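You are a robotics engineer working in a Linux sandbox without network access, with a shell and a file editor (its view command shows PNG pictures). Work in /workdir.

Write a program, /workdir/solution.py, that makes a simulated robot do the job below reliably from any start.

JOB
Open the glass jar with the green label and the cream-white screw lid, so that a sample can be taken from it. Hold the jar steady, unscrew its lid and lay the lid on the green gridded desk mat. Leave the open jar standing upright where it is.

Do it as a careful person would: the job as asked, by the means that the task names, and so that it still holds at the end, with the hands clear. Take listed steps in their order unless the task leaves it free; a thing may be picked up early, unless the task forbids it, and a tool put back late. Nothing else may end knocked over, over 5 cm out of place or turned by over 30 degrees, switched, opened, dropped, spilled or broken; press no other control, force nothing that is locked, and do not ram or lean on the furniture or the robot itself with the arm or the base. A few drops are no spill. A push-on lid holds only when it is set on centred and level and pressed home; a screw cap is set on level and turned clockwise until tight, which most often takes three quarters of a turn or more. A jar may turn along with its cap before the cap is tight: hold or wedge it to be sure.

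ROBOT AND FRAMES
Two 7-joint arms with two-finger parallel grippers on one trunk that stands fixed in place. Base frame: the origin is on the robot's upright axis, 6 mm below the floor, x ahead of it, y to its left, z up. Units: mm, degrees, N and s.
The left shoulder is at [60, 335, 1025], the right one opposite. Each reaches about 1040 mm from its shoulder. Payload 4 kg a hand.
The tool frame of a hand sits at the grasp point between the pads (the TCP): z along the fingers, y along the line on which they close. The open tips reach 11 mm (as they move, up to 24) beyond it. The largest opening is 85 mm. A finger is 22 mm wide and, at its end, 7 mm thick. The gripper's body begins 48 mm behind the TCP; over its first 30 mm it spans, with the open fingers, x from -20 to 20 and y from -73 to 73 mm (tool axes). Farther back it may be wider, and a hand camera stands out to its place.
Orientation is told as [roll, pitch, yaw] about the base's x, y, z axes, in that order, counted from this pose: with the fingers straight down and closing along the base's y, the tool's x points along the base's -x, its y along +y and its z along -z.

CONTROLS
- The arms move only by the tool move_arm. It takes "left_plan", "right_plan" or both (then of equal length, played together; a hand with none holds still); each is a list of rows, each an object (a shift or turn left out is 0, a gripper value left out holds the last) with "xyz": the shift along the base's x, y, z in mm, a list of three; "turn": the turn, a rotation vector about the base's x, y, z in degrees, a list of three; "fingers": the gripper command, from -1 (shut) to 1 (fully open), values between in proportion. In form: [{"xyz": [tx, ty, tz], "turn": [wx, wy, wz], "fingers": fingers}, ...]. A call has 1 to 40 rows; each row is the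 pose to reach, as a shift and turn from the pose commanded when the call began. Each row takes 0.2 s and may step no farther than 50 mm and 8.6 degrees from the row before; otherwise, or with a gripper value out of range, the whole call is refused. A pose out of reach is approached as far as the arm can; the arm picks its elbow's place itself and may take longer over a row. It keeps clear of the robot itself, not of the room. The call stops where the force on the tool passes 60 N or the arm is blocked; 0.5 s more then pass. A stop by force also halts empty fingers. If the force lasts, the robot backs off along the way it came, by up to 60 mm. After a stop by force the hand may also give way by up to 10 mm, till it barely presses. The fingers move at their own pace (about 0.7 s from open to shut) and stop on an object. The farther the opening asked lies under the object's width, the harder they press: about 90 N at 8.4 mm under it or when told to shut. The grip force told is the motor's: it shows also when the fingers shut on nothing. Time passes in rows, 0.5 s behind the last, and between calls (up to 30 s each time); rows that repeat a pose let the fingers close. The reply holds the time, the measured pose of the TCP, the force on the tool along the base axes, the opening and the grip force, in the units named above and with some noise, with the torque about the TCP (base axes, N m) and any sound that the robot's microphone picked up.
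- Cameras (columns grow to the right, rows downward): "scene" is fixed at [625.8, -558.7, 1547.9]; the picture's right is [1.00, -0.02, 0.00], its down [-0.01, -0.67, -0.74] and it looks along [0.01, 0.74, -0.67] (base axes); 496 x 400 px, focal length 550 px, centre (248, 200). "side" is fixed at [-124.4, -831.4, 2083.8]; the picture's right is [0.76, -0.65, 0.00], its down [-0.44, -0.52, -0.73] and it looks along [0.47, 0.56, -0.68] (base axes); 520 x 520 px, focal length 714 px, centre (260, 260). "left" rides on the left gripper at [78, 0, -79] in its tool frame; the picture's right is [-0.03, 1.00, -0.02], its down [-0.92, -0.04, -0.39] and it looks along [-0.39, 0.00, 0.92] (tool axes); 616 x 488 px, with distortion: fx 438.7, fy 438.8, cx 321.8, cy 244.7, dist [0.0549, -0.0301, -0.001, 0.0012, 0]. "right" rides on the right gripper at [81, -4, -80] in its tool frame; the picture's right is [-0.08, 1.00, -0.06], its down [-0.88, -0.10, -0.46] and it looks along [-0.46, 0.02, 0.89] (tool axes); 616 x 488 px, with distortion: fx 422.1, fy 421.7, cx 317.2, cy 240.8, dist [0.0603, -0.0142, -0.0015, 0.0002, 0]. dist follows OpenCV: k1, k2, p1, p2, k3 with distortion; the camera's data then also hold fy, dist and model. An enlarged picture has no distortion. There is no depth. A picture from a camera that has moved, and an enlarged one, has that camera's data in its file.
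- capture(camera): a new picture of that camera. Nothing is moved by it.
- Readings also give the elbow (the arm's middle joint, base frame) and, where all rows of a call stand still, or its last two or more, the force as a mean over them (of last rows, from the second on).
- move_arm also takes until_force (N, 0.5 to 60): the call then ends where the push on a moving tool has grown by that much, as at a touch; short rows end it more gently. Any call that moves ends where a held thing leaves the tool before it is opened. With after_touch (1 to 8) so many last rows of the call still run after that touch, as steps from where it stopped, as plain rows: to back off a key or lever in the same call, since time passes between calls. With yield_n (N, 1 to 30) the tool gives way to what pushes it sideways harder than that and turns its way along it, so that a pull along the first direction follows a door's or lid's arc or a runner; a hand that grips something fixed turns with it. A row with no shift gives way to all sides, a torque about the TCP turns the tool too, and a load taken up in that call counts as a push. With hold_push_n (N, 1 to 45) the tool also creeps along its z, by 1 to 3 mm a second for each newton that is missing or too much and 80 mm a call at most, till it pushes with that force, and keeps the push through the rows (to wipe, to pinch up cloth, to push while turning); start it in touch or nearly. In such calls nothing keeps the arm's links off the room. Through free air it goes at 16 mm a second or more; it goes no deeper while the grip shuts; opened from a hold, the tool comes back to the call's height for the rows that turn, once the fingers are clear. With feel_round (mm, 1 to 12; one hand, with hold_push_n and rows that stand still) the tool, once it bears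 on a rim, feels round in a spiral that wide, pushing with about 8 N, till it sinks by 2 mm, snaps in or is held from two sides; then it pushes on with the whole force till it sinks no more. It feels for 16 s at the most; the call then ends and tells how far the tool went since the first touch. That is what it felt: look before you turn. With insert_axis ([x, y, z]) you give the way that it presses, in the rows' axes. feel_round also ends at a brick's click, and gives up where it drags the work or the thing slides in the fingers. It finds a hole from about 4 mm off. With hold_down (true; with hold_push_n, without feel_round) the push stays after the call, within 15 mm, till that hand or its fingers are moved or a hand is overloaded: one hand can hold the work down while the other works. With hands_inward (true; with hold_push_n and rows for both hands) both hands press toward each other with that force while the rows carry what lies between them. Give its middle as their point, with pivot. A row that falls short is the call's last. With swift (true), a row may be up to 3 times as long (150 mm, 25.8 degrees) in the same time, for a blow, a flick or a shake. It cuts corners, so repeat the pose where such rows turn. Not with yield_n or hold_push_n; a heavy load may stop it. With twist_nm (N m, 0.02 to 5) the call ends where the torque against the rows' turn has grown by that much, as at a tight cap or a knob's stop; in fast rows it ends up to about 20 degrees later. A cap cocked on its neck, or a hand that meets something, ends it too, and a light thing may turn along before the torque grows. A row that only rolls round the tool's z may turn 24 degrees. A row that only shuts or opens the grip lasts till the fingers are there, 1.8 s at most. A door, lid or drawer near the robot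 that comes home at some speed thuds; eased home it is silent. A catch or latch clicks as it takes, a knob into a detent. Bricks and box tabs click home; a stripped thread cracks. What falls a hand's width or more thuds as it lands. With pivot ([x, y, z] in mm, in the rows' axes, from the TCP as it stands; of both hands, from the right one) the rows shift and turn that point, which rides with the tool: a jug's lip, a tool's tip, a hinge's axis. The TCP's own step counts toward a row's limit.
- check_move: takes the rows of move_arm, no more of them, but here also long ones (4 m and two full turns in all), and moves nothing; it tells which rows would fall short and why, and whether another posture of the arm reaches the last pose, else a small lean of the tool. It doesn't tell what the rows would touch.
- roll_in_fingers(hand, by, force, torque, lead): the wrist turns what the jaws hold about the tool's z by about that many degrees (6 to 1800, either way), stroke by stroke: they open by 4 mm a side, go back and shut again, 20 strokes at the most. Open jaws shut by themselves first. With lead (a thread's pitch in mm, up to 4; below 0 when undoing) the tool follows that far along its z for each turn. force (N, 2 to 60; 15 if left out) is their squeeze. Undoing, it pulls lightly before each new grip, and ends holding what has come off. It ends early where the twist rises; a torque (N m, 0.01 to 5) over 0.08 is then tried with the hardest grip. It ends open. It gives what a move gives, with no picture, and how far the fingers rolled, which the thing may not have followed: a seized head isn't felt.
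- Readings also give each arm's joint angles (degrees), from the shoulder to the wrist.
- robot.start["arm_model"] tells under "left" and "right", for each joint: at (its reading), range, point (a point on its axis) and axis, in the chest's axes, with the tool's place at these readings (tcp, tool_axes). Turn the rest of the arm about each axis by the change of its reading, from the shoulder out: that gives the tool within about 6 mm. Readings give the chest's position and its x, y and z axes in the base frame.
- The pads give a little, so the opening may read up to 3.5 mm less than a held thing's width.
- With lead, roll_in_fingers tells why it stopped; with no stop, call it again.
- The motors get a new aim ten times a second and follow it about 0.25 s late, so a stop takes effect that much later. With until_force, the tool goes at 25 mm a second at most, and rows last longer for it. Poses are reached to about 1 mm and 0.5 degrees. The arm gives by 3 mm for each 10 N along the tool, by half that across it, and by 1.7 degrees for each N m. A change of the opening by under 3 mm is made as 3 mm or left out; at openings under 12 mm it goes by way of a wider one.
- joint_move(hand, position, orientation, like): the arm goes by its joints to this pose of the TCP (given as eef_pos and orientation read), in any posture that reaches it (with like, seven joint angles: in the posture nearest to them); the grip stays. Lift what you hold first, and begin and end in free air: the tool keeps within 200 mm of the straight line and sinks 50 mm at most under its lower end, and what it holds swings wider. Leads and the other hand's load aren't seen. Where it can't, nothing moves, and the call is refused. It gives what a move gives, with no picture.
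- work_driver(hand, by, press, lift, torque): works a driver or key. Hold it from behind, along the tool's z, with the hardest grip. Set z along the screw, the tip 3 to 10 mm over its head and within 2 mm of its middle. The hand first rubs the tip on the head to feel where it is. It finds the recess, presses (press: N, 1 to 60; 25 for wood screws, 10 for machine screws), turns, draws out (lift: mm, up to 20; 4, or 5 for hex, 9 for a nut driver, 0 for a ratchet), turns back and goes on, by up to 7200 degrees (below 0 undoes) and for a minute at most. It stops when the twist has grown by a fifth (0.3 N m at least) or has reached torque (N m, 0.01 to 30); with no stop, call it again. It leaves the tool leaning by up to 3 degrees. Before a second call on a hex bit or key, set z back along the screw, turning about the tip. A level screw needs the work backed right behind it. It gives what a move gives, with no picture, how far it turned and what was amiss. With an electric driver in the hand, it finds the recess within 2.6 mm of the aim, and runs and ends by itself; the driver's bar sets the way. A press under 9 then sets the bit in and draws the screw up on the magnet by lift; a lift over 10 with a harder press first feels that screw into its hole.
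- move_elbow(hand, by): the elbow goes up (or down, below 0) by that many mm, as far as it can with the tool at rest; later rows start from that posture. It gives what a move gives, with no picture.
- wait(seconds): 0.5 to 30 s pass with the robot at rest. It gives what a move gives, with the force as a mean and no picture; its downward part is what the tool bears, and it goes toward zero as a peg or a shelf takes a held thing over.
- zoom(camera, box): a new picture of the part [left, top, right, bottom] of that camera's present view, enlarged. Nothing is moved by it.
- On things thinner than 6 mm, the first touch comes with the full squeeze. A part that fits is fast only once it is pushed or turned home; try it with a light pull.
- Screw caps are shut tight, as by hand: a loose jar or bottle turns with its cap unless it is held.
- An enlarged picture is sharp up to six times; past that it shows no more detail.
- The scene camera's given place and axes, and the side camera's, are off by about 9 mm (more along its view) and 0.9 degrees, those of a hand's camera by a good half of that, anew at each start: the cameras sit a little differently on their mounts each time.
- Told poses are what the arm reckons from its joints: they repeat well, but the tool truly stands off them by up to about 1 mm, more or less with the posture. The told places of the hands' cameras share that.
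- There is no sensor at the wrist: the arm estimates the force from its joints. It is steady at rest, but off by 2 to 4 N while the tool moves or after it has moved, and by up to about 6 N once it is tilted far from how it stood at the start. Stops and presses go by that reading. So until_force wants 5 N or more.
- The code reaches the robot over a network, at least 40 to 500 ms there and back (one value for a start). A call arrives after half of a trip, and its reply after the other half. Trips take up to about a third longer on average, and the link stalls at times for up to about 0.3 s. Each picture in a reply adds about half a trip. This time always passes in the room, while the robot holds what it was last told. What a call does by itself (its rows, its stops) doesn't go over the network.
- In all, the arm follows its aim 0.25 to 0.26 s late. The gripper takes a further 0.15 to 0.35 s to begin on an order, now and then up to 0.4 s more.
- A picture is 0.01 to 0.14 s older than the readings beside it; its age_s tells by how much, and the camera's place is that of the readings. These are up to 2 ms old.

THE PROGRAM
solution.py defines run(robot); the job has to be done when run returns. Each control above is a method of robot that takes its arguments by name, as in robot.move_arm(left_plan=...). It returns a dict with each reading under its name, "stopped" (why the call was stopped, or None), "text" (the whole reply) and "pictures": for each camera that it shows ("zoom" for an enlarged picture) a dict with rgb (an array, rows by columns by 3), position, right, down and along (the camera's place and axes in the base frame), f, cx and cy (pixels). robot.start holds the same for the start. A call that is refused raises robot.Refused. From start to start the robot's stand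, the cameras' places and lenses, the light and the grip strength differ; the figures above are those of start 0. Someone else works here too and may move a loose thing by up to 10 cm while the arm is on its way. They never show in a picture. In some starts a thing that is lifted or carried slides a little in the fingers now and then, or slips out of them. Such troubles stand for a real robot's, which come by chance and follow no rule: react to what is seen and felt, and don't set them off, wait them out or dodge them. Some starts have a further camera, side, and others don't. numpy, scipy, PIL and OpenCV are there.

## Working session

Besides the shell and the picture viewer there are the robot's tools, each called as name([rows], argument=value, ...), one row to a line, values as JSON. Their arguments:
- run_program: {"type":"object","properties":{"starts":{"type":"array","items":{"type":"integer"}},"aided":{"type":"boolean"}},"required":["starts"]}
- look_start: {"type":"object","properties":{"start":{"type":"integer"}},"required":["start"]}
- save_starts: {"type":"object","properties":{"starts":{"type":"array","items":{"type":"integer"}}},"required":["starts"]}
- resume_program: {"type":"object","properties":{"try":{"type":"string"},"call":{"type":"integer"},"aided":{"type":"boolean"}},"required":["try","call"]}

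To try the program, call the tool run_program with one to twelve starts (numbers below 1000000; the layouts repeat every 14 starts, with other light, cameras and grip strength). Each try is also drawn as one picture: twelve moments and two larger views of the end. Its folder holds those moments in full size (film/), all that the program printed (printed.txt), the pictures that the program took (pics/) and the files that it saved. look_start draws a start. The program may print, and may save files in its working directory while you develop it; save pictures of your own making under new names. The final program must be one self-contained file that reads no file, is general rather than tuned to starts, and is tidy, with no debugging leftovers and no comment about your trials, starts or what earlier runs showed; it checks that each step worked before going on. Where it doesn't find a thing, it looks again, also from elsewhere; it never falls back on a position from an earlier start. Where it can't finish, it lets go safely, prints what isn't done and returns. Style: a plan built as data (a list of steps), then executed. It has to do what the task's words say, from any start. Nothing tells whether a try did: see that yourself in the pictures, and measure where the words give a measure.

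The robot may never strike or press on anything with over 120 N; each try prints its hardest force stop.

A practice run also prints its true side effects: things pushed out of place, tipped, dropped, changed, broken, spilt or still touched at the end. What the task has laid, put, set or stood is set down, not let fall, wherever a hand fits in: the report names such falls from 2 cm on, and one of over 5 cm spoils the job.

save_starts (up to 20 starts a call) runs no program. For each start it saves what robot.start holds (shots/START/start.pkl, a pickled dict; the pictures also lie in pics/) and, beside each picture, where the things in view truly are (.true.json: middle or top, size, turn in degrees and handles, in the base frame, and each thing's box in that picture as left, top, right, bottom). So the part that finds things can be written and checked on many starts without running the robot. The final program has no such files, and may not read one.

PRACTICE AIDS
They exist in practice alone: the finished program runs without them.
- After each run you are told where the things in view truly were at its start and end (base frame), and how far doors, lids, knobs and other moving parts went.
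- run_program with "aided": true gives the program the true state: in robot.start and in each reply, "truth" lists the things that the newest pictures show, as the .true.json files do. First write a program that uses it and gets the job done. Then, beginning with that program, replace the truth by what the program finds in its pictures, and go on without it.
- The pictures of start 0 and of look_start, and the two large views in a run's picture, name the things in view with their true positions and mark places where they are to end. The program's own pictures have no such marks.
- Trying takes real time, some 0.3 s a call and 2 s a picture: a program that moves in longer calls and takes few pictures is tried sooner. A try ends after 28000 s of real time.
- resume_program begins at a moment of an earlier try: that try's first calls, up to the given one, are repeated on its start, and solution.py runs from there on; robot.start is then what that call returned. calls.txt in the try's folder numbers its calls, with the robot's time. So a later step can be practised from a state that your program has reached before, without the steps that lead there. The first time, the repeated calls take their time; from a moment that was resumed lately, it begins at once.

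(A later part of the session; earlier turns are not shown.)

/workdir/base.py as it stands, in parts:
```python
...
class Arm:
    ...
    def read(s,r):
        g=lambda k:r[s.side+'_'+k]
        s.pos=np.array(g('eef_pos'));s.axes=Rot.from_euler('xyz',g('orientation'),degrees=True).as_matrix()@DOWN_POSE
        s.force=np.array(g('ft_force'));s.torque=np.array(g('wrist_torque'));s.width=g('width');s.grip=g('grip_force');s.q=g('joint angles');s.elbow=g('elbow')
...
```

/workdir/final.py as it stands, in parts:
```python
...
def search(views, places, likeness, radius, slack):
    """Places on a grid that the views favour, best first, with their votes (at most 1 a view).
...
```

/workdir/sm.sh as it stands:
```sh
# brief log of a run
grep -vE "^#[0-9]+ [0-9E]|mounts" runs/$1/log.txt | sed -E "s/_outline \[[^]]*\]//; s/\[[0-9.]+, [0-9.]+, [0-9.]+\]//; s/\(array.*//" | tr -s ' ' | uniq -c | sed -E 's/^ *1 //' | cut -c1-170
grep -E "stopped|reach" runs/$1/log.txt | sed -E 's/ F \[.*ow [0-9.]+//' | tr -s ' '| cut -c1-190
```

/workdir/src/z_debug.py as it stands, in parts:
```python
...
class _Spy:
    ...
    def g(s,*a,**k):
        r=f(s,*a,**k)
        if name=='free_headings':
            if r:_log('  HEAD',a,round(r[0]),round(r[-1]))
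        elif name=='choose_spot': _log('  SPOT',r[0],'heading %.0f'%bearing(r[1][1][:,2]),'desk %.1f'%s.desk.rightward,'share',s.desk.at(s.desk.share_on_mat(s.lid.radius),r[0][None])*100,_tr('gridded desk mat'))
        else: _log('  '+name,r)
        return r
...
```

run_program(starts=[55,69,83,45,52,56], aided=true)

```text
start 55: the program ran to its end; ended at 208 s after 161 calls; force stops 0; side effects: none; picture: runs/012_start55/film.png
truly, at the start (base frame, mm): mayonnaise jar middle [871.0, 43.0, 843.0], turned -42.0 degrees; key case middle [621.0, 411.0, 1203.0], turned -42.0 degrees; pocket notebook middle [555.0, 288.0, 790.0], turned -34.0 degrees; pocket notebook middle [552.0, 291.0, 782.0], turned -42.0 degrees; pocket notebook middle [549.0, 294.0, 774.0], turned -50.0 degrees; desk thermometer middle [649.0, 153.0, 791.0], turned -47.0 degrees; folded glasses middle [691.0, 191.0, 789.0], turned -37.0 degrees; crumpled tissue middle [683.0, 341.0, 795.0], its own corners [[618.0, 372.0, 810.0], [634.0, 374.0, 774.0], [738.0, 296.0, 791.0], [730.0, 295.0, 822.0]], 28% lying open; coiled headphone lead middle [696.0, 494.0, 1155.0], turned -42.0 degrees; coiled phone lead middle [692.0, 308.0, 782.0], turned -42.0 degrees; pin box lid middle [780.0, 268.0, 830.0], turned -42.0 degrees; pin box middle [780.0, 268.0, 803.0], turned -42.0 degrees; felt pen middle [722.0, 478.0, 855.0], turned -5.0 degrees; felt pen middle [746.0, 473.0, 876.0], turned -5.0 degrees; felt pen middle [724.0, 504.0, 861.0], turned -4.0 degrees; keyboard w key middle [870.0, 270.0, 904.0], slid to -0.0 (shut 0.0, open 2.0)
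truly, at the end (base frame, mm): mayonnaise jar middle [870.0, 43.0, 843.0], turned -43.0 degrees; keyboard space key middle [914.0, 200.0, 904.0], slid to -0.0 (shut 0.0, open 2.0); lid middle [793.0, 118.0, 781.0], turned -109.0 degrees; keyboard x key middle [884.0, 258.0, 904.0], slid to -0.0 (shut 0.0, open 2.0); keyboard c key middle [898.0, 245.0, 904.0], slid to -0.0 (shut 0.0, open 2.0); keyboard w key middle [870.0, 270.0, 904.0], slid to -0.0 (shut 0.0, open 2.0); keyboard v key middle [911.0, 233.0, 904.0], slid to -0.0 (shut 0.0, open 2.0); keyboard b key middle [925.0, 221.0, 904.0], slid to -0.0 (shut 0.0, open 2.0); desk thermometer middle [649.0, 153.0, 791.0], turned -47.0 degrees; folded glasses middle [691.0, 191.0, 789.0], turned -37.0 degrees; keyboard n key middle [939.0, 208.0, 904.0], slid to -0.0 (shut 0.0, open 2.0); pin box lid middle [780.0, 268.0, 830.0], turned -42.0 degrees; keyboard d key middle [906.0, 263.0, 904.0], slid to -0.0 (shut 0.0, open 2.0); keyboard s key middle [892.0, 275.0, 904.0], slid to -0.0 (shut 0.0, open 2.0); keyboard f key middle [919.0, 251.0, 904.0], slid to -0.0 (shut 0.0, open 2.0); keyboard q key middle [878.0, 288.0, 904.0], slid to -0.0 (shut 0.0, open 2.0)
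truly, parts that move: keyboard w key slides from 0 (shut) to 2 (open) mm: -0 at the start, -0 to -0 on the way, -0 at the end; keyboard x key slides from 0 (shut) to 2 (open) mm: -0 at the start, -0 to -0 on the way, -0 at the end; keyboard q key slides from 0 (shut) to 2 (open) mm: -0 at the start, -0 to -0 on the way, -0 at the end; keyboard space key slides from 0 (shut) to 2 (open) mm: -0 at the start, -0 to -0 on the way, -0 at the end; keyboard c key slides from 0 (shut) to 2 (open) mm: -0 at the start, -0 to -0 on the way, -0 at the end; keyboard v key slides from 0 (shut) to 2 (open) mm: -0 at the start, -0 to -0 on the way, -0 at the end; keyboard b key slides from 0 (shut) to 2 (open) mm: -0 at the start, -0 to -0 on the way, -0 at the end; keyboard n key slides from 0 (shut) to 2 (open) mm: -0 at the start, -0 to -0 on the way, -0 at the end
Done: the jar stands open and its lid lies on the mat.

start 69: the program ran to its end; ended at 267 s after 172 calls; force stops 0; side effects: none; picture: runs/012_start69/film.png
truly, at the start (base frame, mm): mayonnaise jar middle [871.0, 43.0, 843.0], turned -42.0 degrees; pocket notebook middle [555.0, 288.0, 790.0], turned -34.0 degrees; key case middle [621.0, 411.0, 1203.0], turned -42.0 degrees; pocket notebook middle [552.0, 291.0, 782.0], turned -42.0 degrees; pocket notebook middle [549.0, 294.0, 774.0], turned -50.0 degrees; desk thermometer middle [649.0, 153.0, 791.0], turned -47.0 degrees; folded glasses middle [691.0, 191.0, 789.0], turned -37.0 degrees; crumpled tissue middle [683.0, 341.0, 795.0], its own corners [[618.0, 372.0, 810.0], [634.0, 374.0, 774.0], [738.0, 296.0, 791.0], [730.0, 295.0, 822.0]], 28% lying open; coiled phone lead middle [692.0, 308.0, 782.0], turned -42.0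 degrees; pin box lid middle [780.0, 268.0, 830.0], turned -42.0 degrees; coiled headphone lead middle [696.0, 494.0, 1155.0], turned -42.0 degrees; pin box middle [780.0, 268.0, 803.0], turned -42.0 degrees; felt pen middle [722.0, 478.0, 855.0], turned -5.0 degrees; felt pen middle [746.0, 473.0, 876.0], turned -5.0 degrees; keyboard w key middle [870.0, 270.0, 904.0], slid to -0.0 (shut 0.0, open 2.0); keyboard q key middle [878.0, 288.0, 904.0], slid to -0.0 (shut 0.0, open 2.0)
truly, at the end (base frame, mm): mayonnaise jar middle [872.0, 43.0, 843.0], turned -45.0 degrees; keyboard space key middle [914.0, 200.0, 904.0], slid to -0.0 (shut 0.0, open 2.0); lid middle [793.0, 117.0, 781.0], turned -127.0 degrees; keyboard x key middle [884.0, 258.0, 904.0], slid to -0.0 (shut 0.0, open 2.0); keyboard c key middle [898.0, 245.0, 904.0], slid to -0.0 (shut 0.0, open 2.0); keyboard w key middle [870.0, 270.0, 904.0], slid to -0.0 (shut 0.0, open 2.0); keyboard v key middle [911.0, 233.0, 904.0], slid to -0.0 (shut 0.0, open 2.0); keyboard b key middle [925.0, 221.0, 904.0], slid to -0.0 (shut 0.0, open 2.0); keyboard n key middle [939.0, 208.0, 904.0], slid to -0.0 (shut 0.0, open 2.0); desk thermometer middle [649.0, 153.0, 791.0], turned -47.0 degrees; folded glasses middle [691.0, 191.0, 789.0], turned -37.0 degrees; pin box lid middle [780.0, 268.0, 830.0], turned -42.0 degrees; keyboard d key middle [906.0, 263.0, 904.0], slid to -0.0 (shut 0.0, open 2.0); keyboard s key middle [892.0, 275.0, 904.0], slid to -0.0 (shut 0.0, open 2.0); keyboard f key middle [919.0, 251.0, 904.0], slid to -0.0 (shut 0.0, open 2.0); keyboard q key middle [878.0, 288.0, 904.0], slid to -0.0 (shut 0.0, open 2.0)
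truly, parts that move: keyboard w key slides from 0 (shut) to 2 (open) mm: -0 at the start, -0 to -0 on the way, -0 at the end; keyboard q key slides from 0 (shut) to 2 (open) mm: -0 at the start, -0 to -0 on the way, -0 at the end; keyboard x key slides from 0 (shut) to 2 (open) mm: -0 at the start, -0 to -0 on the way, -0 at the end; keyboard space key slides from 0 (shut) to 2 (open) mm: -0 at the start, -0 to -0 on the way, -0 at the end; keyboard c key slides from 0 (shut) to 2 (open) mm: -0 at the start, -0 to -0 on the way, -0 at the end; keyboard v key slides from 0 (shut) to 2 (open) mm: -0 at the start, -0 to -0 on the way, -0 at the end; keyboard b key slides from 0 (shut) to 2 (open) mm: -0 at the start, -0 to -0 on the way, -0 at the end; keyboard n key slides from 0 (shut) to 2 (open) mm: -0 at the start, -0 to -0 on the way, -0 at the end
Done: the jar stands open and its lid lies on the mat.

start 83: the program ran to its end; ended at 209 s after 158 calls; force stops 0; side effects: none; picture: runs/012_start83/film.png
truly, at the start (base frame, mm): mayonnaise jar middle [870.0, 43.0, 843.0], turned -42.0 degrees; key case middle [621.0, 411.0, 1203.0], turned -42.0 degrees; pocket notebook middle [555.0, 289.0, 790.0], turned -34.0 degrees; pocket notebook middle [552.0, 291.0, 782.0], turned -42.0 degrees; pocket notebook middle [549.0, 294.0, 774.0], turned -50.0 degrees; desk thermometer middle [649.0, 153.0, 791.0], turned -47.0 degrees; folded glasses middle [691.0, 192.0, 789.0], turned -37.0 degrees; coiled headphone lead middle [696.0, 494.0, 1155.0], turned -42.0 degrees
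truly, at the end (base frame, mm): mayonnaise jar middle [873.0, 48.0, 843.0], turned -48.0 degrees; keyboard space key middle [914.0, 200.0, 904.0], slid to -0.0 (shut 0.0, open 2.0); keyboard x key middle [884.0, 258.0, 904.0], slid to -0.0 (shut 0.0, open 2.0); keyboard c key middle [898.0, 246.0, 904.0], slid to -0.0 (shut 0.0, open 2.0); keyboard w key middle [870.0, 270.0, 904.0], slid to -0.0 (shut 0.0, open 2.0); lid middle [796.0, 123.0, 781.0], turned -132.0 degrees; keyboard v key middle [911.0, 233.0, 904.0], slid to -0.0 (shut 0.0, open 2.0); keyboard b key middle [925.0, 221.0, 904.0], slid to -0.0 (shut 0.0, open 2.0); keyboard n key middle [939.0, 209.0, 904.0], slid to -0.0 (shut 0.0, open 2.0); desk thermometer middle [649.0, 153.0, 791.0], turned -47.0 degrees; folded glasses middle [691.0, 192.0, 789.0], turned -37.0 degrees; pin box lid middle [780.0, 268.0, 830.0], turned -42.0 degrees; keyboard s key middle [892.0, 276.0, 904.0], slid to -0.0 (shut 0.0, open 2.0); keyboard d key middle [906.0, 263.0, 904.0], slid to -0.0 (shut 0.0, open 2.0); keyboard q key middle [878.0, 288.0, 904.0], slid to -0.0 (shut 0.0, open 2.0); keyboard f key middle [919.0, 251.0, 904.0], slid to -0.0 (shut 0.0, open 2.0)
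truly, parts that move: keyboard w key slides from 0 (shut) to 2 (open) mm: -0 at the start, -0 to -0 on the way, -0 at the end; keyboard x key slides from 0 (shut) to 2 (open) mm: -0 at the start, -0 to -0 on the way, -0 at the end; keyboard q key slides from 0 (shut) to 2 (open) mm: -0 at the start, -0 to -0 on the way, -0 at the end; keyboard space key slides from 0 (shut) to 2 (open) mm: -0 at the start, -0 to -0 on the way, -0 at the end; keyboard c key slides from 0 (shut) to 2 (open) mm: -0 at the start, -0 to -0 on the way, -0 at the end; keyboard v key slides from 0 (shut) to 2 (open) mm: -0 at the start, -0 to -0 on the way, -0 at the end; keyboard b key slides from 0 (shut) to 2 (open) mm: -0 at the start, -0 to -0 on the way, -0 at the end; keyboard n key slides from 0 (shut) to 2 (open) mm: -0 at the start, -0 to -0 on the way, -0 at the end
Done: the jar stands open and its lid lies on the mat.

start 45: the program ran to its end; ended at 265 s after 185 calls; force stops 0; side effects: none; picture: runs/012_start45/film.png
truly, at the start (base frame, mm): mayonnaise jar middle [903.0, -14.0, 819.0], turned -49.0 degrees; key case middle [700.0, 375.0, 1176.0], turned -49.0 degrees; pocket notebook middle [623.0, 272.0, 771.0], turned -36.0 degrees; pocket notebook middle [620.0, 275.0, 762.0], turned -44.0 degrees; pocket notebook middle [618.0, 278.0, 753.0], turned -52.0 degrees; coiled headphone lead middle [783.0, 447.0, 1129.0], turned -49.0 degrees; desk thermometer middle [699.0, 118.0, 770.0], turned -36.0 degrees; crumpled tissue middle [754.0, 309.0, 776.0], its own corners [[685.0, 338.0, 786.0], [705.0, 341.0, 754.0], [818.0, 277.0, 765.0], [792.0, 251.0, 792.0]], 30% lying open; folded glasses middle [744.0, 151.0, 768.0], turned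 -44.0 degrees; felt pen middle [778.0, 418.0, 853.0], turned -63.0 degrees; coiled phone lead middle [758.0, 266.0, 760.0], turned -49.0 degrees; felt pen middle [793.0, 393.0, 840.0], turned -62.0 degrees; felt pen middle [770.0, 439.0, 832.0], turned -63.0 degrees; felt pen middle [802.0, 400.0, 844.0], turned -54.0 degrees; pin box lid middle [840.0, 216.0, 814.0], turned -49.0 degrees; felt pen middle [793.0, 452.0, 836.0], turned -62.0 degrees
truly, at the end (base frame, mm): mayonnaise jar middle [904.0, -14.0, 819.0], turned -48.0 degrees; keyboard space key middle [963.0, 134.0, 881.0], slid to -0.0 (shut 0.0, open 2.0); lid middle [843.0, 74.0, 760.0], turned -94.0 degrees; desk thermometer middle [699.0, 118.0, 770.0], turned -36.0 degrees; keyboard x key middle [941.0, 195.0, 881.0], slid to -0.0 (shut 0.0, open 2.0); keyboard c key middle [953.0, 181.0, 881.0], slid to -0.0 (shut 0.0, open 2.0); keyboard w key middle [929.0, 208.0, 881.0], slid to -0.0 (shut 0.0, open 2.0); keyboard v key middle [965.0, 167.0, 881.0], slid to -0.0 (shut 0.0, open 2.0); folded glasses middle [744.0, 151.0, 768.0], turned -44.0 degrees; keyboard b key middle [977.0, 154.0, 881.0], slid to -0.0 (shut 0.0, open 2.0); pin box lid middle [840.0, 216.0, 814.0], turned -49.0 degrees; keyboard n key middle [989.0, 140.0, 881.0], slid to -0.0 (shut 0.0, open 2.0); keyboard d key middle [962.0, 197.0, 881.0], slid to -0.0 (shut 0.0, open 2.0); keyboard s key middle [950.0, 211.0, 881.0], slid to -0.0 (shut 0.0, open 2.0); keyboard f key middle [974.0, 184.0, 881.0], slid to -0.0 (shut 0.0, open 2.0); keyboard q key middle [938.0, 224.0, 881.0], slid to -0.0 (shut 0.0, open 2.0)
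truly, parts that move: keyboard w key slides from 0 (shut) to 2 (open) mm: -0 at the start, -0 to -0 on the way, -0 at the end; keyboard space key slides from 0 (shut) to 2 (open) mm: -0 at the start, -0 to -0 on the way, -0 at the end; keyboard c key slides from 0 (shut) to 2 (open) mm: -0 at the start, -0 to -0 on the way, -0 at the end; keyboard x key slides from 0 (shut) to 2 (open) mm: -0 at the start, -0 to -0 on the way, -0 at the end; keyboard v key slides from 0 (shut) to 2 (open) mm: -0 at the start, -0 to -0 on the way, -0 at the end; keyboard b key slides from 0 (shut) to 2 (open) mm: -0 at the start, -0 to -0 on the way, -0 at the end; keyboard n key slides from 0 (shut) to 2 (open) mm: -0 at the start, -0 to -0 on the way, -0 at the end; keyboard d key slides from 0 (shut) to 2 (open) mm: -0 at the start, -0 to -0 on the way, -0 at the end
Done: the jar stands open and its lid lies on the mat.

start 52: the program ran to its end; ended at 227 s after 170 calls; force stops 0; side effects: none; picture: runs/012_start52/film.png
truly, at the start (base frame, mm): mayonnaise jar middle [894.0, 46.0, 839.0], turned -41.0 degrees; key case middle [636.0, 409.0, 1202.0], turned -41.0 degrees; pocket notebook middle [570.0, 270.0, 789.0], turned -20.0 degrees; pocket notebook middle [567.0, 272.0, 781.0], turned -28.0 degrees; pocket notebook middle [563.0, 274.0, 773.0], turned -36.0 degrees; desk thermometer middle [688.0, 141.0, 789.0], turned -41.0 degrees; folded glasses middle [720.0, 205.0, 789.0], turned -23.0 degrees; crumpled tissue middle [696.0, 337.0, 794.0], its own corners [[625.0, 360.0, 801.0], [646.0, 373.0, 774.0], [757.0, 301.0, 786.0], [738.0, 283.0, 813.0]], 29% lying open; coiled phone lead middle [709.0, 307.0, 780.0], turned -41.0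 degrees; coiled headphone lead middle [709.0, 493.0, 1155.0], turned -41.0 degrees; pin box lid middle [798.0, 269.0, 830.0], turned -41.0 degrees; felt pen middle [725.0, 459.0, 874.0], turned -41.0 degrees; felt pen middle [747.0, 444.0, 860.0], turned -40.0 degrees; felt pen middle [708.0, 478.0, 853.0], turned -41.0 degrees; felt pen middle [752.0, 454.0, 864.0], turned -32.0 degrees; pin box middle [798.0, 269.0, 802.0], turned -41.0 degrees
truly, at the end (base frame, mm): mayonnaise jar middle [894.0, 46.0, 839.0], turned -41.0 degrees; keyboard space key middle [933.0, 204.0, 904.0], slid to -0.0 (shut 0.0, open 2.0); lid middle [801.0, 123.0, 780.0], turned -122.0 degrees; desk thermometer middle [688.0, 141.0, 789.0], turned -41.0 degrees; keyboard x key middle [902.0, 261.0, 904.0], slid to -0.0 (shut 0.0, open 2.0); keyboard c key middle [916.0, 249.0, 904.0], slid to -0.0 (shut 0.0, open 2.0); keyboard w key middle [888.0, 273.0, 904.0], slid to -0.0 (shut 0.0, open 2.0); keyboard v key middle [930.0, 237.0, 904.0], slid to -0.0 (shut 0.0, open 2.0); keyboard b key middle [944.0, 225.0, 904.0], slid to -0.0 (shut 0.0, open 2.0); keyboard n key middle [958.0, 213.0, 904.0], slid to -0.0 (shut 0.0, open 2.0); folded glasses middle [720.0, 205.0, 789.0], turned -23.0 degrees; pin box lid middle [798.0, 269.0, 830.0], turned -41.0 degrees; keyboard d key middle [924.0, 267.0, 904.0], slid to -0.0 (shut 0.0, open 2.0); keyboard s key middle [910.0, 279.0, 904.0], slid to -0.0 (shut 0.0, open 2.0); keyboard f key middle [938.0, 255.0, 904.0], slid to -0.0 (shut 0.0, open 2.0); keyboard q key middle [896.0, 291.0, 904.0], slid to -0.0 (shut 0.0, open 2.0)
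truly, parts that move: keyboard w key slides from 0 (shut) to 2 (open) mm: -0 at the start, -0 to -0 on the way, -0 at the end; keyboard x key slides from 0 (shut) to 2 (open) mm: -0 at the start, -0 to -0 on the way, -0 at the end; keyboard space key slides from 0 (shut) to 2 (open) mm: -0 at the start, -0 to -0 on the way, -0 at the end; keyboard c key slides from 0 (shut) to 2 (open) mm: -0 at the start, -0 to -0 on the way, -0 at the end; keyboard v key slides from 0 (shut) to 2 (open) mm: -0 at the start, -0 to -0 on the way, -0 at the end; keyboard b key slides from 0 (shut) to 2 (open) mm: -0 at the start, -0 to -0 on the way, -0 at the end; keyboard n key slides from 0 (shut) to 2 (open) mm: -0 at the start, -0 to -0 on the way, -0 at the end; keyboard s key slides from 0 (shut) to 2 (open) mm: -0 at the start, -0 to -0 on the way, -0 at the end
Done: the jar stands open and its lid lies on the mat.

start 56: the program ran to its end; ended at 231 s after 168 calls; force stops 0; side effects: none; picture: runs/012_start56/film.png
truly, at the start (base frame, mm): mayonnaise jar middle [859.0, -45.0, 836.0], turned -49.0 degrees; pocket notebook middle [575.0, 232.0, 788.0], turned -41.0 degrees; pocket notebook middle [573.0, 235.0, 778.0], turned -49.0 degrees; pocket notebook middle [570.0, 238.0, 769.0], turned -57.0 degrees; key case middle [654.0, 345.0, 1194.0], turned -49.0 degrees; desk thermometer middle [672.0, 64.0, 786.0], turned -39.0 degrees; folded glasses middle [699.0, 121.0, 783.0], turned -44.0 degrees; crumpled tissue middle [698.0, 271.0, 792.0], its own corners [[651.0, 327.0, 797.0], [671.0, 303.0, 772.0], [735.0, 216.0, 785.0], [708.0, 210.0, 816.0]], 27% lying open; coiled phone lead middle [713.0, 236.0, 774.0], turned -49.0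 degrees; lid middle [859.0, -45.0, 892.0], turned -49.0 degrees; pin box lid middle [803.0, 194.0, 826.0], turned -34.0 degrees; coiled headphone lead middle [737.0, 418.0, 1146.0], turned -49.0 degrees; pin box middle [803.0, 194.0, 798.0], turned -34.0 degrees
truly, at the end (base frame, mm): mayonnaise jar middle [859.0, -46.0, 836.0], turned -48.0 degrees; keyboard space key middle [919.0, 104.0, 897.0], slid to -0.0 (shut 0.0, open 2.0); desk thermometer middle [672.0, 64.0, 786.0], turned -39.0 degrees; lid middle [789.0, 46.0, 775.0], turned -138.0 degrees; keyboard x key middle [896.0, 164.0, 897.0], slid to -0.0 (shut 0.0, open 2.0); keyboard c key middle [908.0, 151.0, 897.0], slid to -0.0 (shut 0.0, open 2.0); keyboard w key middle [884.0, 178.0, 897.0], slid to -0.0 (shut 0.0, open 2.0); keyboard v key middle [920.0, 137.0, 897.0], slid to -0.0 (shut 0.0, open 2.0); keyboard b key middle [933.0, 123.0, 897.0], slid to -0.0 (shut 0.0, open 2.0); folded glasses middle [699.0, 121.0, 783.0], turned -44.0 degrees; keyboard n key middle [945.0, 110.0, 897.0], slid to -0.0 (shut 0.0, open 2.0); keyboard d key middle [918.0, 167.0, 897.0], slid to -0.0 (shut 0.0, open 2.0); keyboard s key middle [906.0, 181.0, 897.0], slid to -0.0 (shut 0.0, open 2.0); keyboard f key middle [930.0, 154.0, 897.0], slid to -0.0 (shut 0.0, open 2.0); keyboard q key middle [894.0, 195.0, 897.0], slid to -0.0 (shut 0.0, open 2.0); pin box lid middle [803.0, 194.0, 826.0], turned -34.0 degrees
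truly, parts that move: keyboard w key slides from 0 (shut) to 2 (open) mm: -0 at the start, -0 to -0 on the way, -0 at the end; keyboard space key slides from 0 (shut) to 2 (open) mm: -0 at the start, -0 to -0 on the way, -0 at the end; keyboard c key slides from 0 (shut) to 2 (open) mm: -0 at the start, -0 to -0 on the way, -0 at the end; keyboard v key slides from 0 (shut) to 2 (open) mm: -0 at the start, -0 to -0 on the way, -0 at the end; keyboard x key slides from 0 (shut) to 2 (open) mm: -0 at the start, -0 to -0 on the way, -0 at the end; keyboard b key slides from 0 (shut) to 2 (open) mm: -0 at the start, -0 to -0 on the way, -0 at the end; keyboard n key slides from 0 (shut) to 2 (open) mm: -0 at the start, -0 to -0 on the way, -0 at the end; keyboard f key slides from 0 (shut) to 2 (open) mm: -0 at the start, -0 to -0 on the way, -0 at the end
Done: the jar stands open and its lid lies on the mat.
```

```bash
cd /workdir && cat > st.py <<'EOF'
import sys,re,glob,numpy as np
def vec(s): return np.array([float(x) for x in s.replace(',',' ').split()])
for d in sorted(glob.glob('runs/'+sys.argv[1]+'*')):
    L=open(d+'/log.txt').read().splitlines();rows=[]
    for l in L:
        m=re.match(r'#(\d+) ([\d.]+) (\w) n(\d+) (.*) p \[(.*?)\] F \[(.*?)\] Tz (\S+) w (\S+) q \[(.*?)\] e \[(.*?)\] \|oF \[(.*?)\] ow (\S+)',l)
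        if m: rows.append(dict(n=int(m[1]),a=m[3],c=m[5],p=vec(m[6]),F=vec(m[7]),Tz=float(m[8]),w=float(m[9]),q=vec(m[10]),e=vec(m[11]),ow=float(m[13])))
    l=[r for r in rows if r['a']=='l'];held=[r for r in l if r['ow']<84.5];g=[r for r in held if r['c']=='grip 0']
    tn=[r for r in held if g and g[0]['n']<=r['n']<g[-1]['n']-6]
    T='\n'.join(L)
    head=re.search(r'HEAD \(15, 12\) (\S+) (\S+)',T);lift=re.findall(r'HEAD \((\d+), 28\)',T)
    print(d[5:],'L%d'%(int(d.split('start')[1])%14),'head',head and head.groups(),'str',T.count('lid_gives'),'ey',held and max(r['e'][1] for r in held),'q3',held and min(r['q'][2] for r in held),'q6',tn and max(r['q'][5] for r in tn),
      'ow',held and (held[0]['ow'],held[-1]['ow']),'F %.0f'%max(np.linalg.norm(r['F']) for r in rows),'dip',lift[-1:] ,'share',re.findall(r'share \[(.*?)\]',T),'gap',[round(float(x),1) for x in re.findall(r'touch_down (\S+)',T)],re.findall(r'FAILURE (.*)',T),'LEFT' if 'left the tool' in T else '','BLOCK' if 'blocked' in T else '')
EOF
python st.py 012 | tr -d "'"; grep -E "FIT#1[3-9]" runs/012_start83/log.txt | tr -s ' ' | cut -c1-200
```

```text
012_start45 L3 head (-52, -22) str 10 ey 335.0 q3 -28.0 q6 -30.0 ow (82.1, 82.1) F 10 dip [48] share [99.7] gap [-0.0] []  
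012_start52 L10 head (-43, -14) str 9 ey 308.0 q3 -13.0 q6 -32.0 ow (76.8, 76.8) F 7 dip [52] share [79.9] gap [-3.2] []  
012_start55 L13 head (-45, -11) str 8 ey [] q3 [] q6 [] ow [] F 10 dip [58] share [88.8] gap [0.9] []  
012_start56 L0 head (-51, -16) str 8 ey 287.0 q3 -13.0 q6 -29.0 ow (82.7, 82.7) F 10 dip [54] share [83.5] gap [6.1, 6.2, 6.4, 6.2] []  
012_start69 L13 head (-44, -14) str 9 ey [] q3 [] q6 [] ow [] F 9 dip [58] share [89.1] gap [1.2] []  
012_start83 L13 head (-46, -11) str 8 ey 316.0 q3 -8.0 q6 -32.0 ow (84.4, 81.1) F 12 dip [58] share [88.6] gap [-4.1] []  
 FIT#133 lid_outline ['x', 'y', 'z'] [872.4 47.4 909.9] [74.5 15.9] moved [ 2.1 4.5 -2.6] q 0.88 err [-0.6 -0.6 -1.1] [75.0, 74.0, 17.0] -124.0 0
 FIT#144 lid_outline ['x', 'y', 'z'] [795.2 123.3 824.1] [74.5 15.9] moved [-0.1 0.6 0.4] q 0.79 err [-0.8 0.3 0.1] [75.0, 74.0, 17.0] -132.0 0
 FIT#154 lid_outline ['x', 'y', 'z'] [794.8 122.4 792.4] [74.5 15.9] moved [10.4 7. 4.7] q 0.99 err [-1.2 -0.6 2.4] [75.0, 74.0, 17.0] -132.0 0
 FIT#158 body_outline ['x', 'y'] [871.1 48.2 909.3] [ 87.7 127. ] moved [-1.3 0.8 0. ] q 0.99 err [-1.9 0.2 5.3] [88.0, 88.0, 123.0] -48.0 0
```

View /workdir/runs/012_start83/film.png

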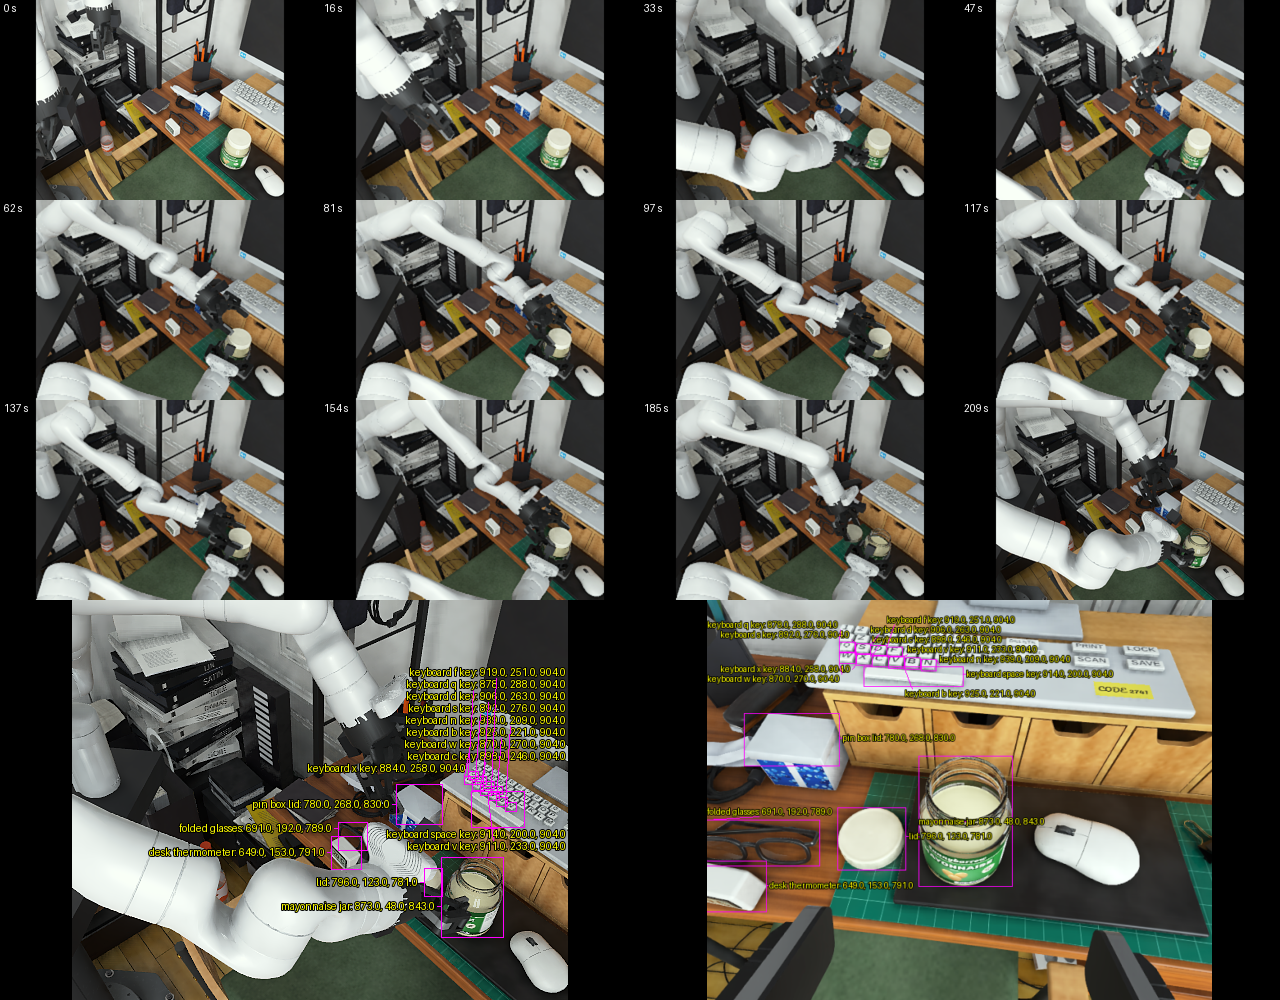

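```bash
cd /workdir && sed -i "s/r\['ow'\]<84.5/r['ow']<85.05/" st.py && python st.py 012_start[56][59] | tr -d "'"; for r in runs/010* runs/012*; do echo $r $(grep SPOT $r/log.txt | tr -s ' ' | sed -E 's/heading.*share/share/; s/\), \[.*//'); done; cat src/d_desk.py
```

```text
012_start55 L13 head (-45, -11) str 8 ey 297.0 q3 -13.0 q6 -30.0 ow (84.7, 84.7) F 10 dip [58] share [88.8] gap [0.9] []  
012_start69 L13 head (-44, -14) str 9 ey 318.0 q3 -15.0 q6 -34.0 ow (84.8, 84.8) F 9 dip [58] share [89.1] gap [1.2] []  
runs/010_start43 SPOT [697.6 81.3 728.5] share [80.2] (array([ 865., -103., 728.]
runs/010_start45 SPOT [843.4 73.3 751.9] share [99.7] (array([1010., -111., 752.]
runs/010_start48 SPOT [842. 93.5 731.1] share [99.6] (array([1001., -81., 731.]
runs/010_start50 SPOT [816.7 105.8 756.6] share [100.] (array([993., -65., 756.]
runs/010_start51 SPOT [793.4 127.7 766.8] share [78.7] (array([ 840., -124., 767.]
runs/010_start52 SPOT [799.5 120. 773.3] share [79.4] (array([1014., -36., 772.]
runs/010_start53 SPOT [808. 107.7 748.9] share [99.9] (array([987., -48., 748.]
runs/010_start54 SPOT [776.3 137.7 828.6] share [86.4] (array([ 825., -144., 828.]
runs/010_start55 SPOT [799.7 123.8 777. ] share [88.6] (array([989., -42., 773.]
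runs/012_start45 SPOT [845. 74.7 751. ] share [99.7] (array([1010., -111., 752.]
runs/012_start52 SPOT [801.2 121. 773.9] share [79.9] (array([1014., -36., 772.]
runs/012_start55 SPOT [792.1 117.5 772.2] share [88.8] (array([989., -42., 773.]
runs/012_start56 SPOT [791.4 44.8 766.9] share [83.5] (array([ 966., -142., 767.]
runs/012_start69 SPOT [792.6 117.9 769.3] share [89.1] (array([989., -42., 773.]
runs/012_start83 SPOT [795.2 122.7 777.9] share [88.6] (array([989., -41., 773.]

# ---------------------------------------------------------------- the desk

class Desk:
    """A plan view of the desk round the jar: where the mat lies bare and where things stand."""
    CELL, HALF = 1.5, 330

    def __init__(self, views, jar):
        near = np.arange(-200, 200, 2)
        self.z = max(jar.z - jar.height + np.arange(-30, 8, 1.5),
                     key=lambda z: self.grid_agreement(views, grid(jar.x + near, jar.y + near, [z])))
        self.corner = jar.top[:2] - self.HALF
        span = np.arange(0, 2 * self.HALF, self.CELL)
        self.places = grid(self.corner[0] + span, self.corner[1] + span, [self.z])[:, :, 0]

        green = np.array([view.sample(view.mat_green, self.places) > 0.5 for view in views])
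        sure = ndimage.binary_opening(ndimage.binary_closing(green.sum(0) >= 2), iterations=2)
        if sure.sum() * self.CELL ** 2 < 3000:
            raise Failure("the green mat was not found")
        self.mat = ndimage.binary_closing(ndimage.binary_dilation(sure, iterations=25, mask=green.any(0)))

        # Heading of the mat's long side, from left to right.
        slope = np.gradient(ndimage.gaussian_filter(sure.astype(float), 3))
        side = np.degrees(np.angle(((slope[0] + 1j * slope[1]) ** 4).sum())) / 4
        side = max(side, side + 90, key=lambda heading: np.std(self.places[sure] @ level(heading)))
        self.rightward = (side + 160) % 180 - 160

        along = self.places @ level(self.rightward + np.array([0, 90])).T
        low, high = np.percentile(along[sure], [0.5, 99.5], axis=0)
        self.far_edge = high[1]
        covered = ((along > low + 4) & (along < high - 4)).all(-1) & ~self.mat
        wood = np.mean([view.sample(view.wood, self.places) for view in views], 0)
        self.clutter = np.where(covered, 1, (1 - wood) * ~ndimage.binary_dilation(self.mat, iterations=3))
        self.room = self.CELL * (ndimage.distance_transform_edt(~ndimage.binary_opening(self.clutter > 0.6)) - 0.5)

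    @staticmethod
    def grid_agreement(views, places):
        lines = [view.sample(view.mat_lines, places) for view in views]
        return sum((a * b).sum() for a, b in itertools.combinations(lines, 2))

    def at(self, plan, points):
        return lookup(plan, (points[..., 1::-1] - self.corner[::-1]) / self.CELL)

    def share_on_mat(self, radius):
        """For each place, the share of a disc there that lies on bare mat."""
        offsets = np.arange(-(radius // self.CELL), radius // self.CELL + 1) * self.CELL
        disc = np.hypot(*np.meshgrid(offsets, offsets)) <= radius
        return cv2.filter2D(self.mat.astype(np.float32), -1, disc / disc.sum())

    def crowding(self, hand):
        """A cost for hand points that hang low over things of unknown height, or reach behind the mat."""
        lowness = ramp(hand[:, 2] - self.z, 75, 35) ** 2
        behind = ramp(hand @ level(self.rightward + 90) - self.far_edge, 0, 15)
        return (lowness * (self.at(self.clutter, hand) + 0.1 * (1 - self.at(self.mat, hand))) + behind).sum()
```

```bash
cd /workdir && grep -A40 "HEAD (54, 28)" runs/012_start56/log.txt | tr -s ' ' | sed -E 's/ q \[[^|]*\|oF \[[^]]*\]//; s/\(array.*//' | cut -c1-190
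```

```text
 HEAD (54, 28) -34 -27
#140 180.7 l n9 [-0.6 0.5 5.6] p [857.5 -43.6 908.7] F [-2. -1.2 -0.4] Tz 0.12 w 84.0 ow 82.7 
#141 182.4 l n1 grip 0 p [857.3 -44.1 909.2] F [-0.9 -1.7 -0.2] Tz -0.04 w 72.0 ow 82.7 
#142 186.4 l n13 [ 0. 0. 24.] p [857.4 -43.5 932.4] F [-0.8 0.5 0.2] Tz -0.17 w 72.0 ow 82.7 
 SPOT [791.4 44.8 766.9] heading -36 desk -48.1 share [83.5] 
#143 188.8 l n8 [-68. 90.3 0. ] p [788.8 46. 932.1] F [ 0.3 -0.2 0.8] Tz -0.08 w 72.0 ow 82.7 
#144 194.7 l n4 [ 0. 0. -113.9] p [789.2 46.8 819.1] F [-0.2 0. -0.3] Tz 0.1 w 72.0 ow 82.7 
#145 196.0 r n1 grip 85 p [850.4 -60.6 849.3] F [-1.6 -0.7 -2. ] Tz 0.07 w 85.3 ow 72.0 
#146 199.2 r n13 [ -62.6 -104.9 110.9] p [ 787.6 -166.2 960. ] F [-0.6 -1.2 -2.8] Tz 0.13 w 85.3 ow 72.0 
 FIT#148 lid_outline ['x', 'y', 'z'] [789.9 45.3 809.9] [73. 16.9] moved [-1.5 0.5 -3.9] q 0.70 err [-1.1 0.3 -7.1] [73.0, 73.0, 16.0] -138.0 7
#149 201.3 l n5 [ 0. 0. -16.] p [789.7 46.8 803. ] F [-0.6 -1.7 0.3] Tz 0.28 w 72.0 ow 85.3 
#150 204.8 l n27 [ 0. 0. -26.] p [789.6 46.2 794.4] F [-1.3 -1.1 1. ] Tz 0.42 w 72.0 ow 85.3 {'stopped': "stopped in row 14 (left hand): the force on the tool changed by as much as was asked
 touch_down 6.081488222915141
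#151 206.3 l n3 [-3. 2.2 7.9] p [786.1 48.3 801.9] F [-0.5 -0.1 -0.5] Tz -0.01 w 72.0 ow 85.3 
#152 209.6 l n27 [ 0. 0. -26.] p [786.1 48.1 794.5] F [-0.3 -0.3 2.1] Tz 0.15 w 72.0 ow 85.3 {'stopped': "stopped in row 14 (left hand): the force on the tool changed by as much as was asked
 touch_down 6.1814882229151635
#153 211.5 l n3 [-2. 2. 7.8] p [784.1 50.5 800.9] F [ 0.3 -1.1 -0.5] Tz -0.04 w 72.0 ow 85.3 
#154 214.6 l n27 [ 0. 0. -26.] p [783.9 50.6 794.7] F [-0.8 -0.3 1.5] Tz 0.15 w 72.0 ow 85.3 {'stopped': "stopped in row 12 (left hand): the force on the tool changed by as much as was asked
 touch_down 6.381488222915209
#155 215.8 l n3 [ 4.3 -3.4 7.6] p [788.7 46.9 802. ] F [0.3 0.1 0.1] Tz -0.2 w 72.0 ow 85.3 
#156 219.0 l n27 [ 0. 0. -26.] p [788.5 47. 794.5] F [-0.9 0. 1.6] Tz 0.11 w 72.0 ow 85.3 {'stopped': "stopped in row 13 (left hand): the force on the tool changed by as much as was asked; t
 touch_down 6.1814882229151635
#157 220.4 l n1 grip 84 p [788.4 46.9 794.4] F [-0.8 -0.3 0.5] Tz 0.1 w 84.0 ow 85.3 
#158 223.6 l n13 [ 0. 0. 155.6] p [788.1 47.6 949.9] F [-0.5 0.5 0.2] Tz -0.13 w 84.0 ow 85.3 
#159 225.0 l n4 [-55.3 -32.1 70. ] p [ 733. 15.9 1019.6] F [-1.3 -1.1 -0.6] Tz 0.02 w 84.0 ow 85.3 
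#160 226.2 r n2 [-10.7 5.3 14.4] p [ 776.9 -160.1 974.4] F [-0.6 -2.4 -2.1] Tz 0.19 w 85.3 ow 84.0 
#161 227.4 r n2 [-10.7 5.3 14.4] p [ 766.6 -155.2 989.1] F [-0.9 -2.5 -2.4] Tz 0.16 w 85.3 ow 84.0 
#162 228.5 r n2 [-10.7 5.3 14.4] p [ 756.1 -149.8 1004. ] F [-0.8 -4. -2.3] Tz 0.33 w 85.3 ow 84.0 
 SEARCH [779.6 38.8 787.8] 2.00
 FIT#164 lid_outline ['x', 'y', 'z'] [788.9 45.6 783.6] [73. 16.9] moved [ 9.3 6.7 -4.2] q 1.00 err [-0.1 -0.4 0.6] [73.0, 73.0, 16.0] -138.0 0
#165 230.0 l n1 [0. 0. 0.] p [ 733.2 15.5 1019.8] F [-1.4 0. -0.6] Tz -0.14 w 84.0 ow 85.3 
#166 230.8 r n1 [0. 0. 0.] p [ 756.1 -149.7 1003.7] F [-0.9 -4.1 -2.4] Tz 0.33 w 85.3 ow 84.0 
 FIT#168 body_outline ['x', 'y'] [859.3 -46. 900.1] [ 86.7 127.3] moved [-0.4 -0.8 0. ] q 0.99 err [0.3 0. 3.1] [86.0, 86.0, 122.0] -48.0 0
mounts [0.61, 7.66, -3.35, 0.26, 0.24, -0.06, 3.83, 1.33, 3.29, -0.01, -0.86, 0.07]
```

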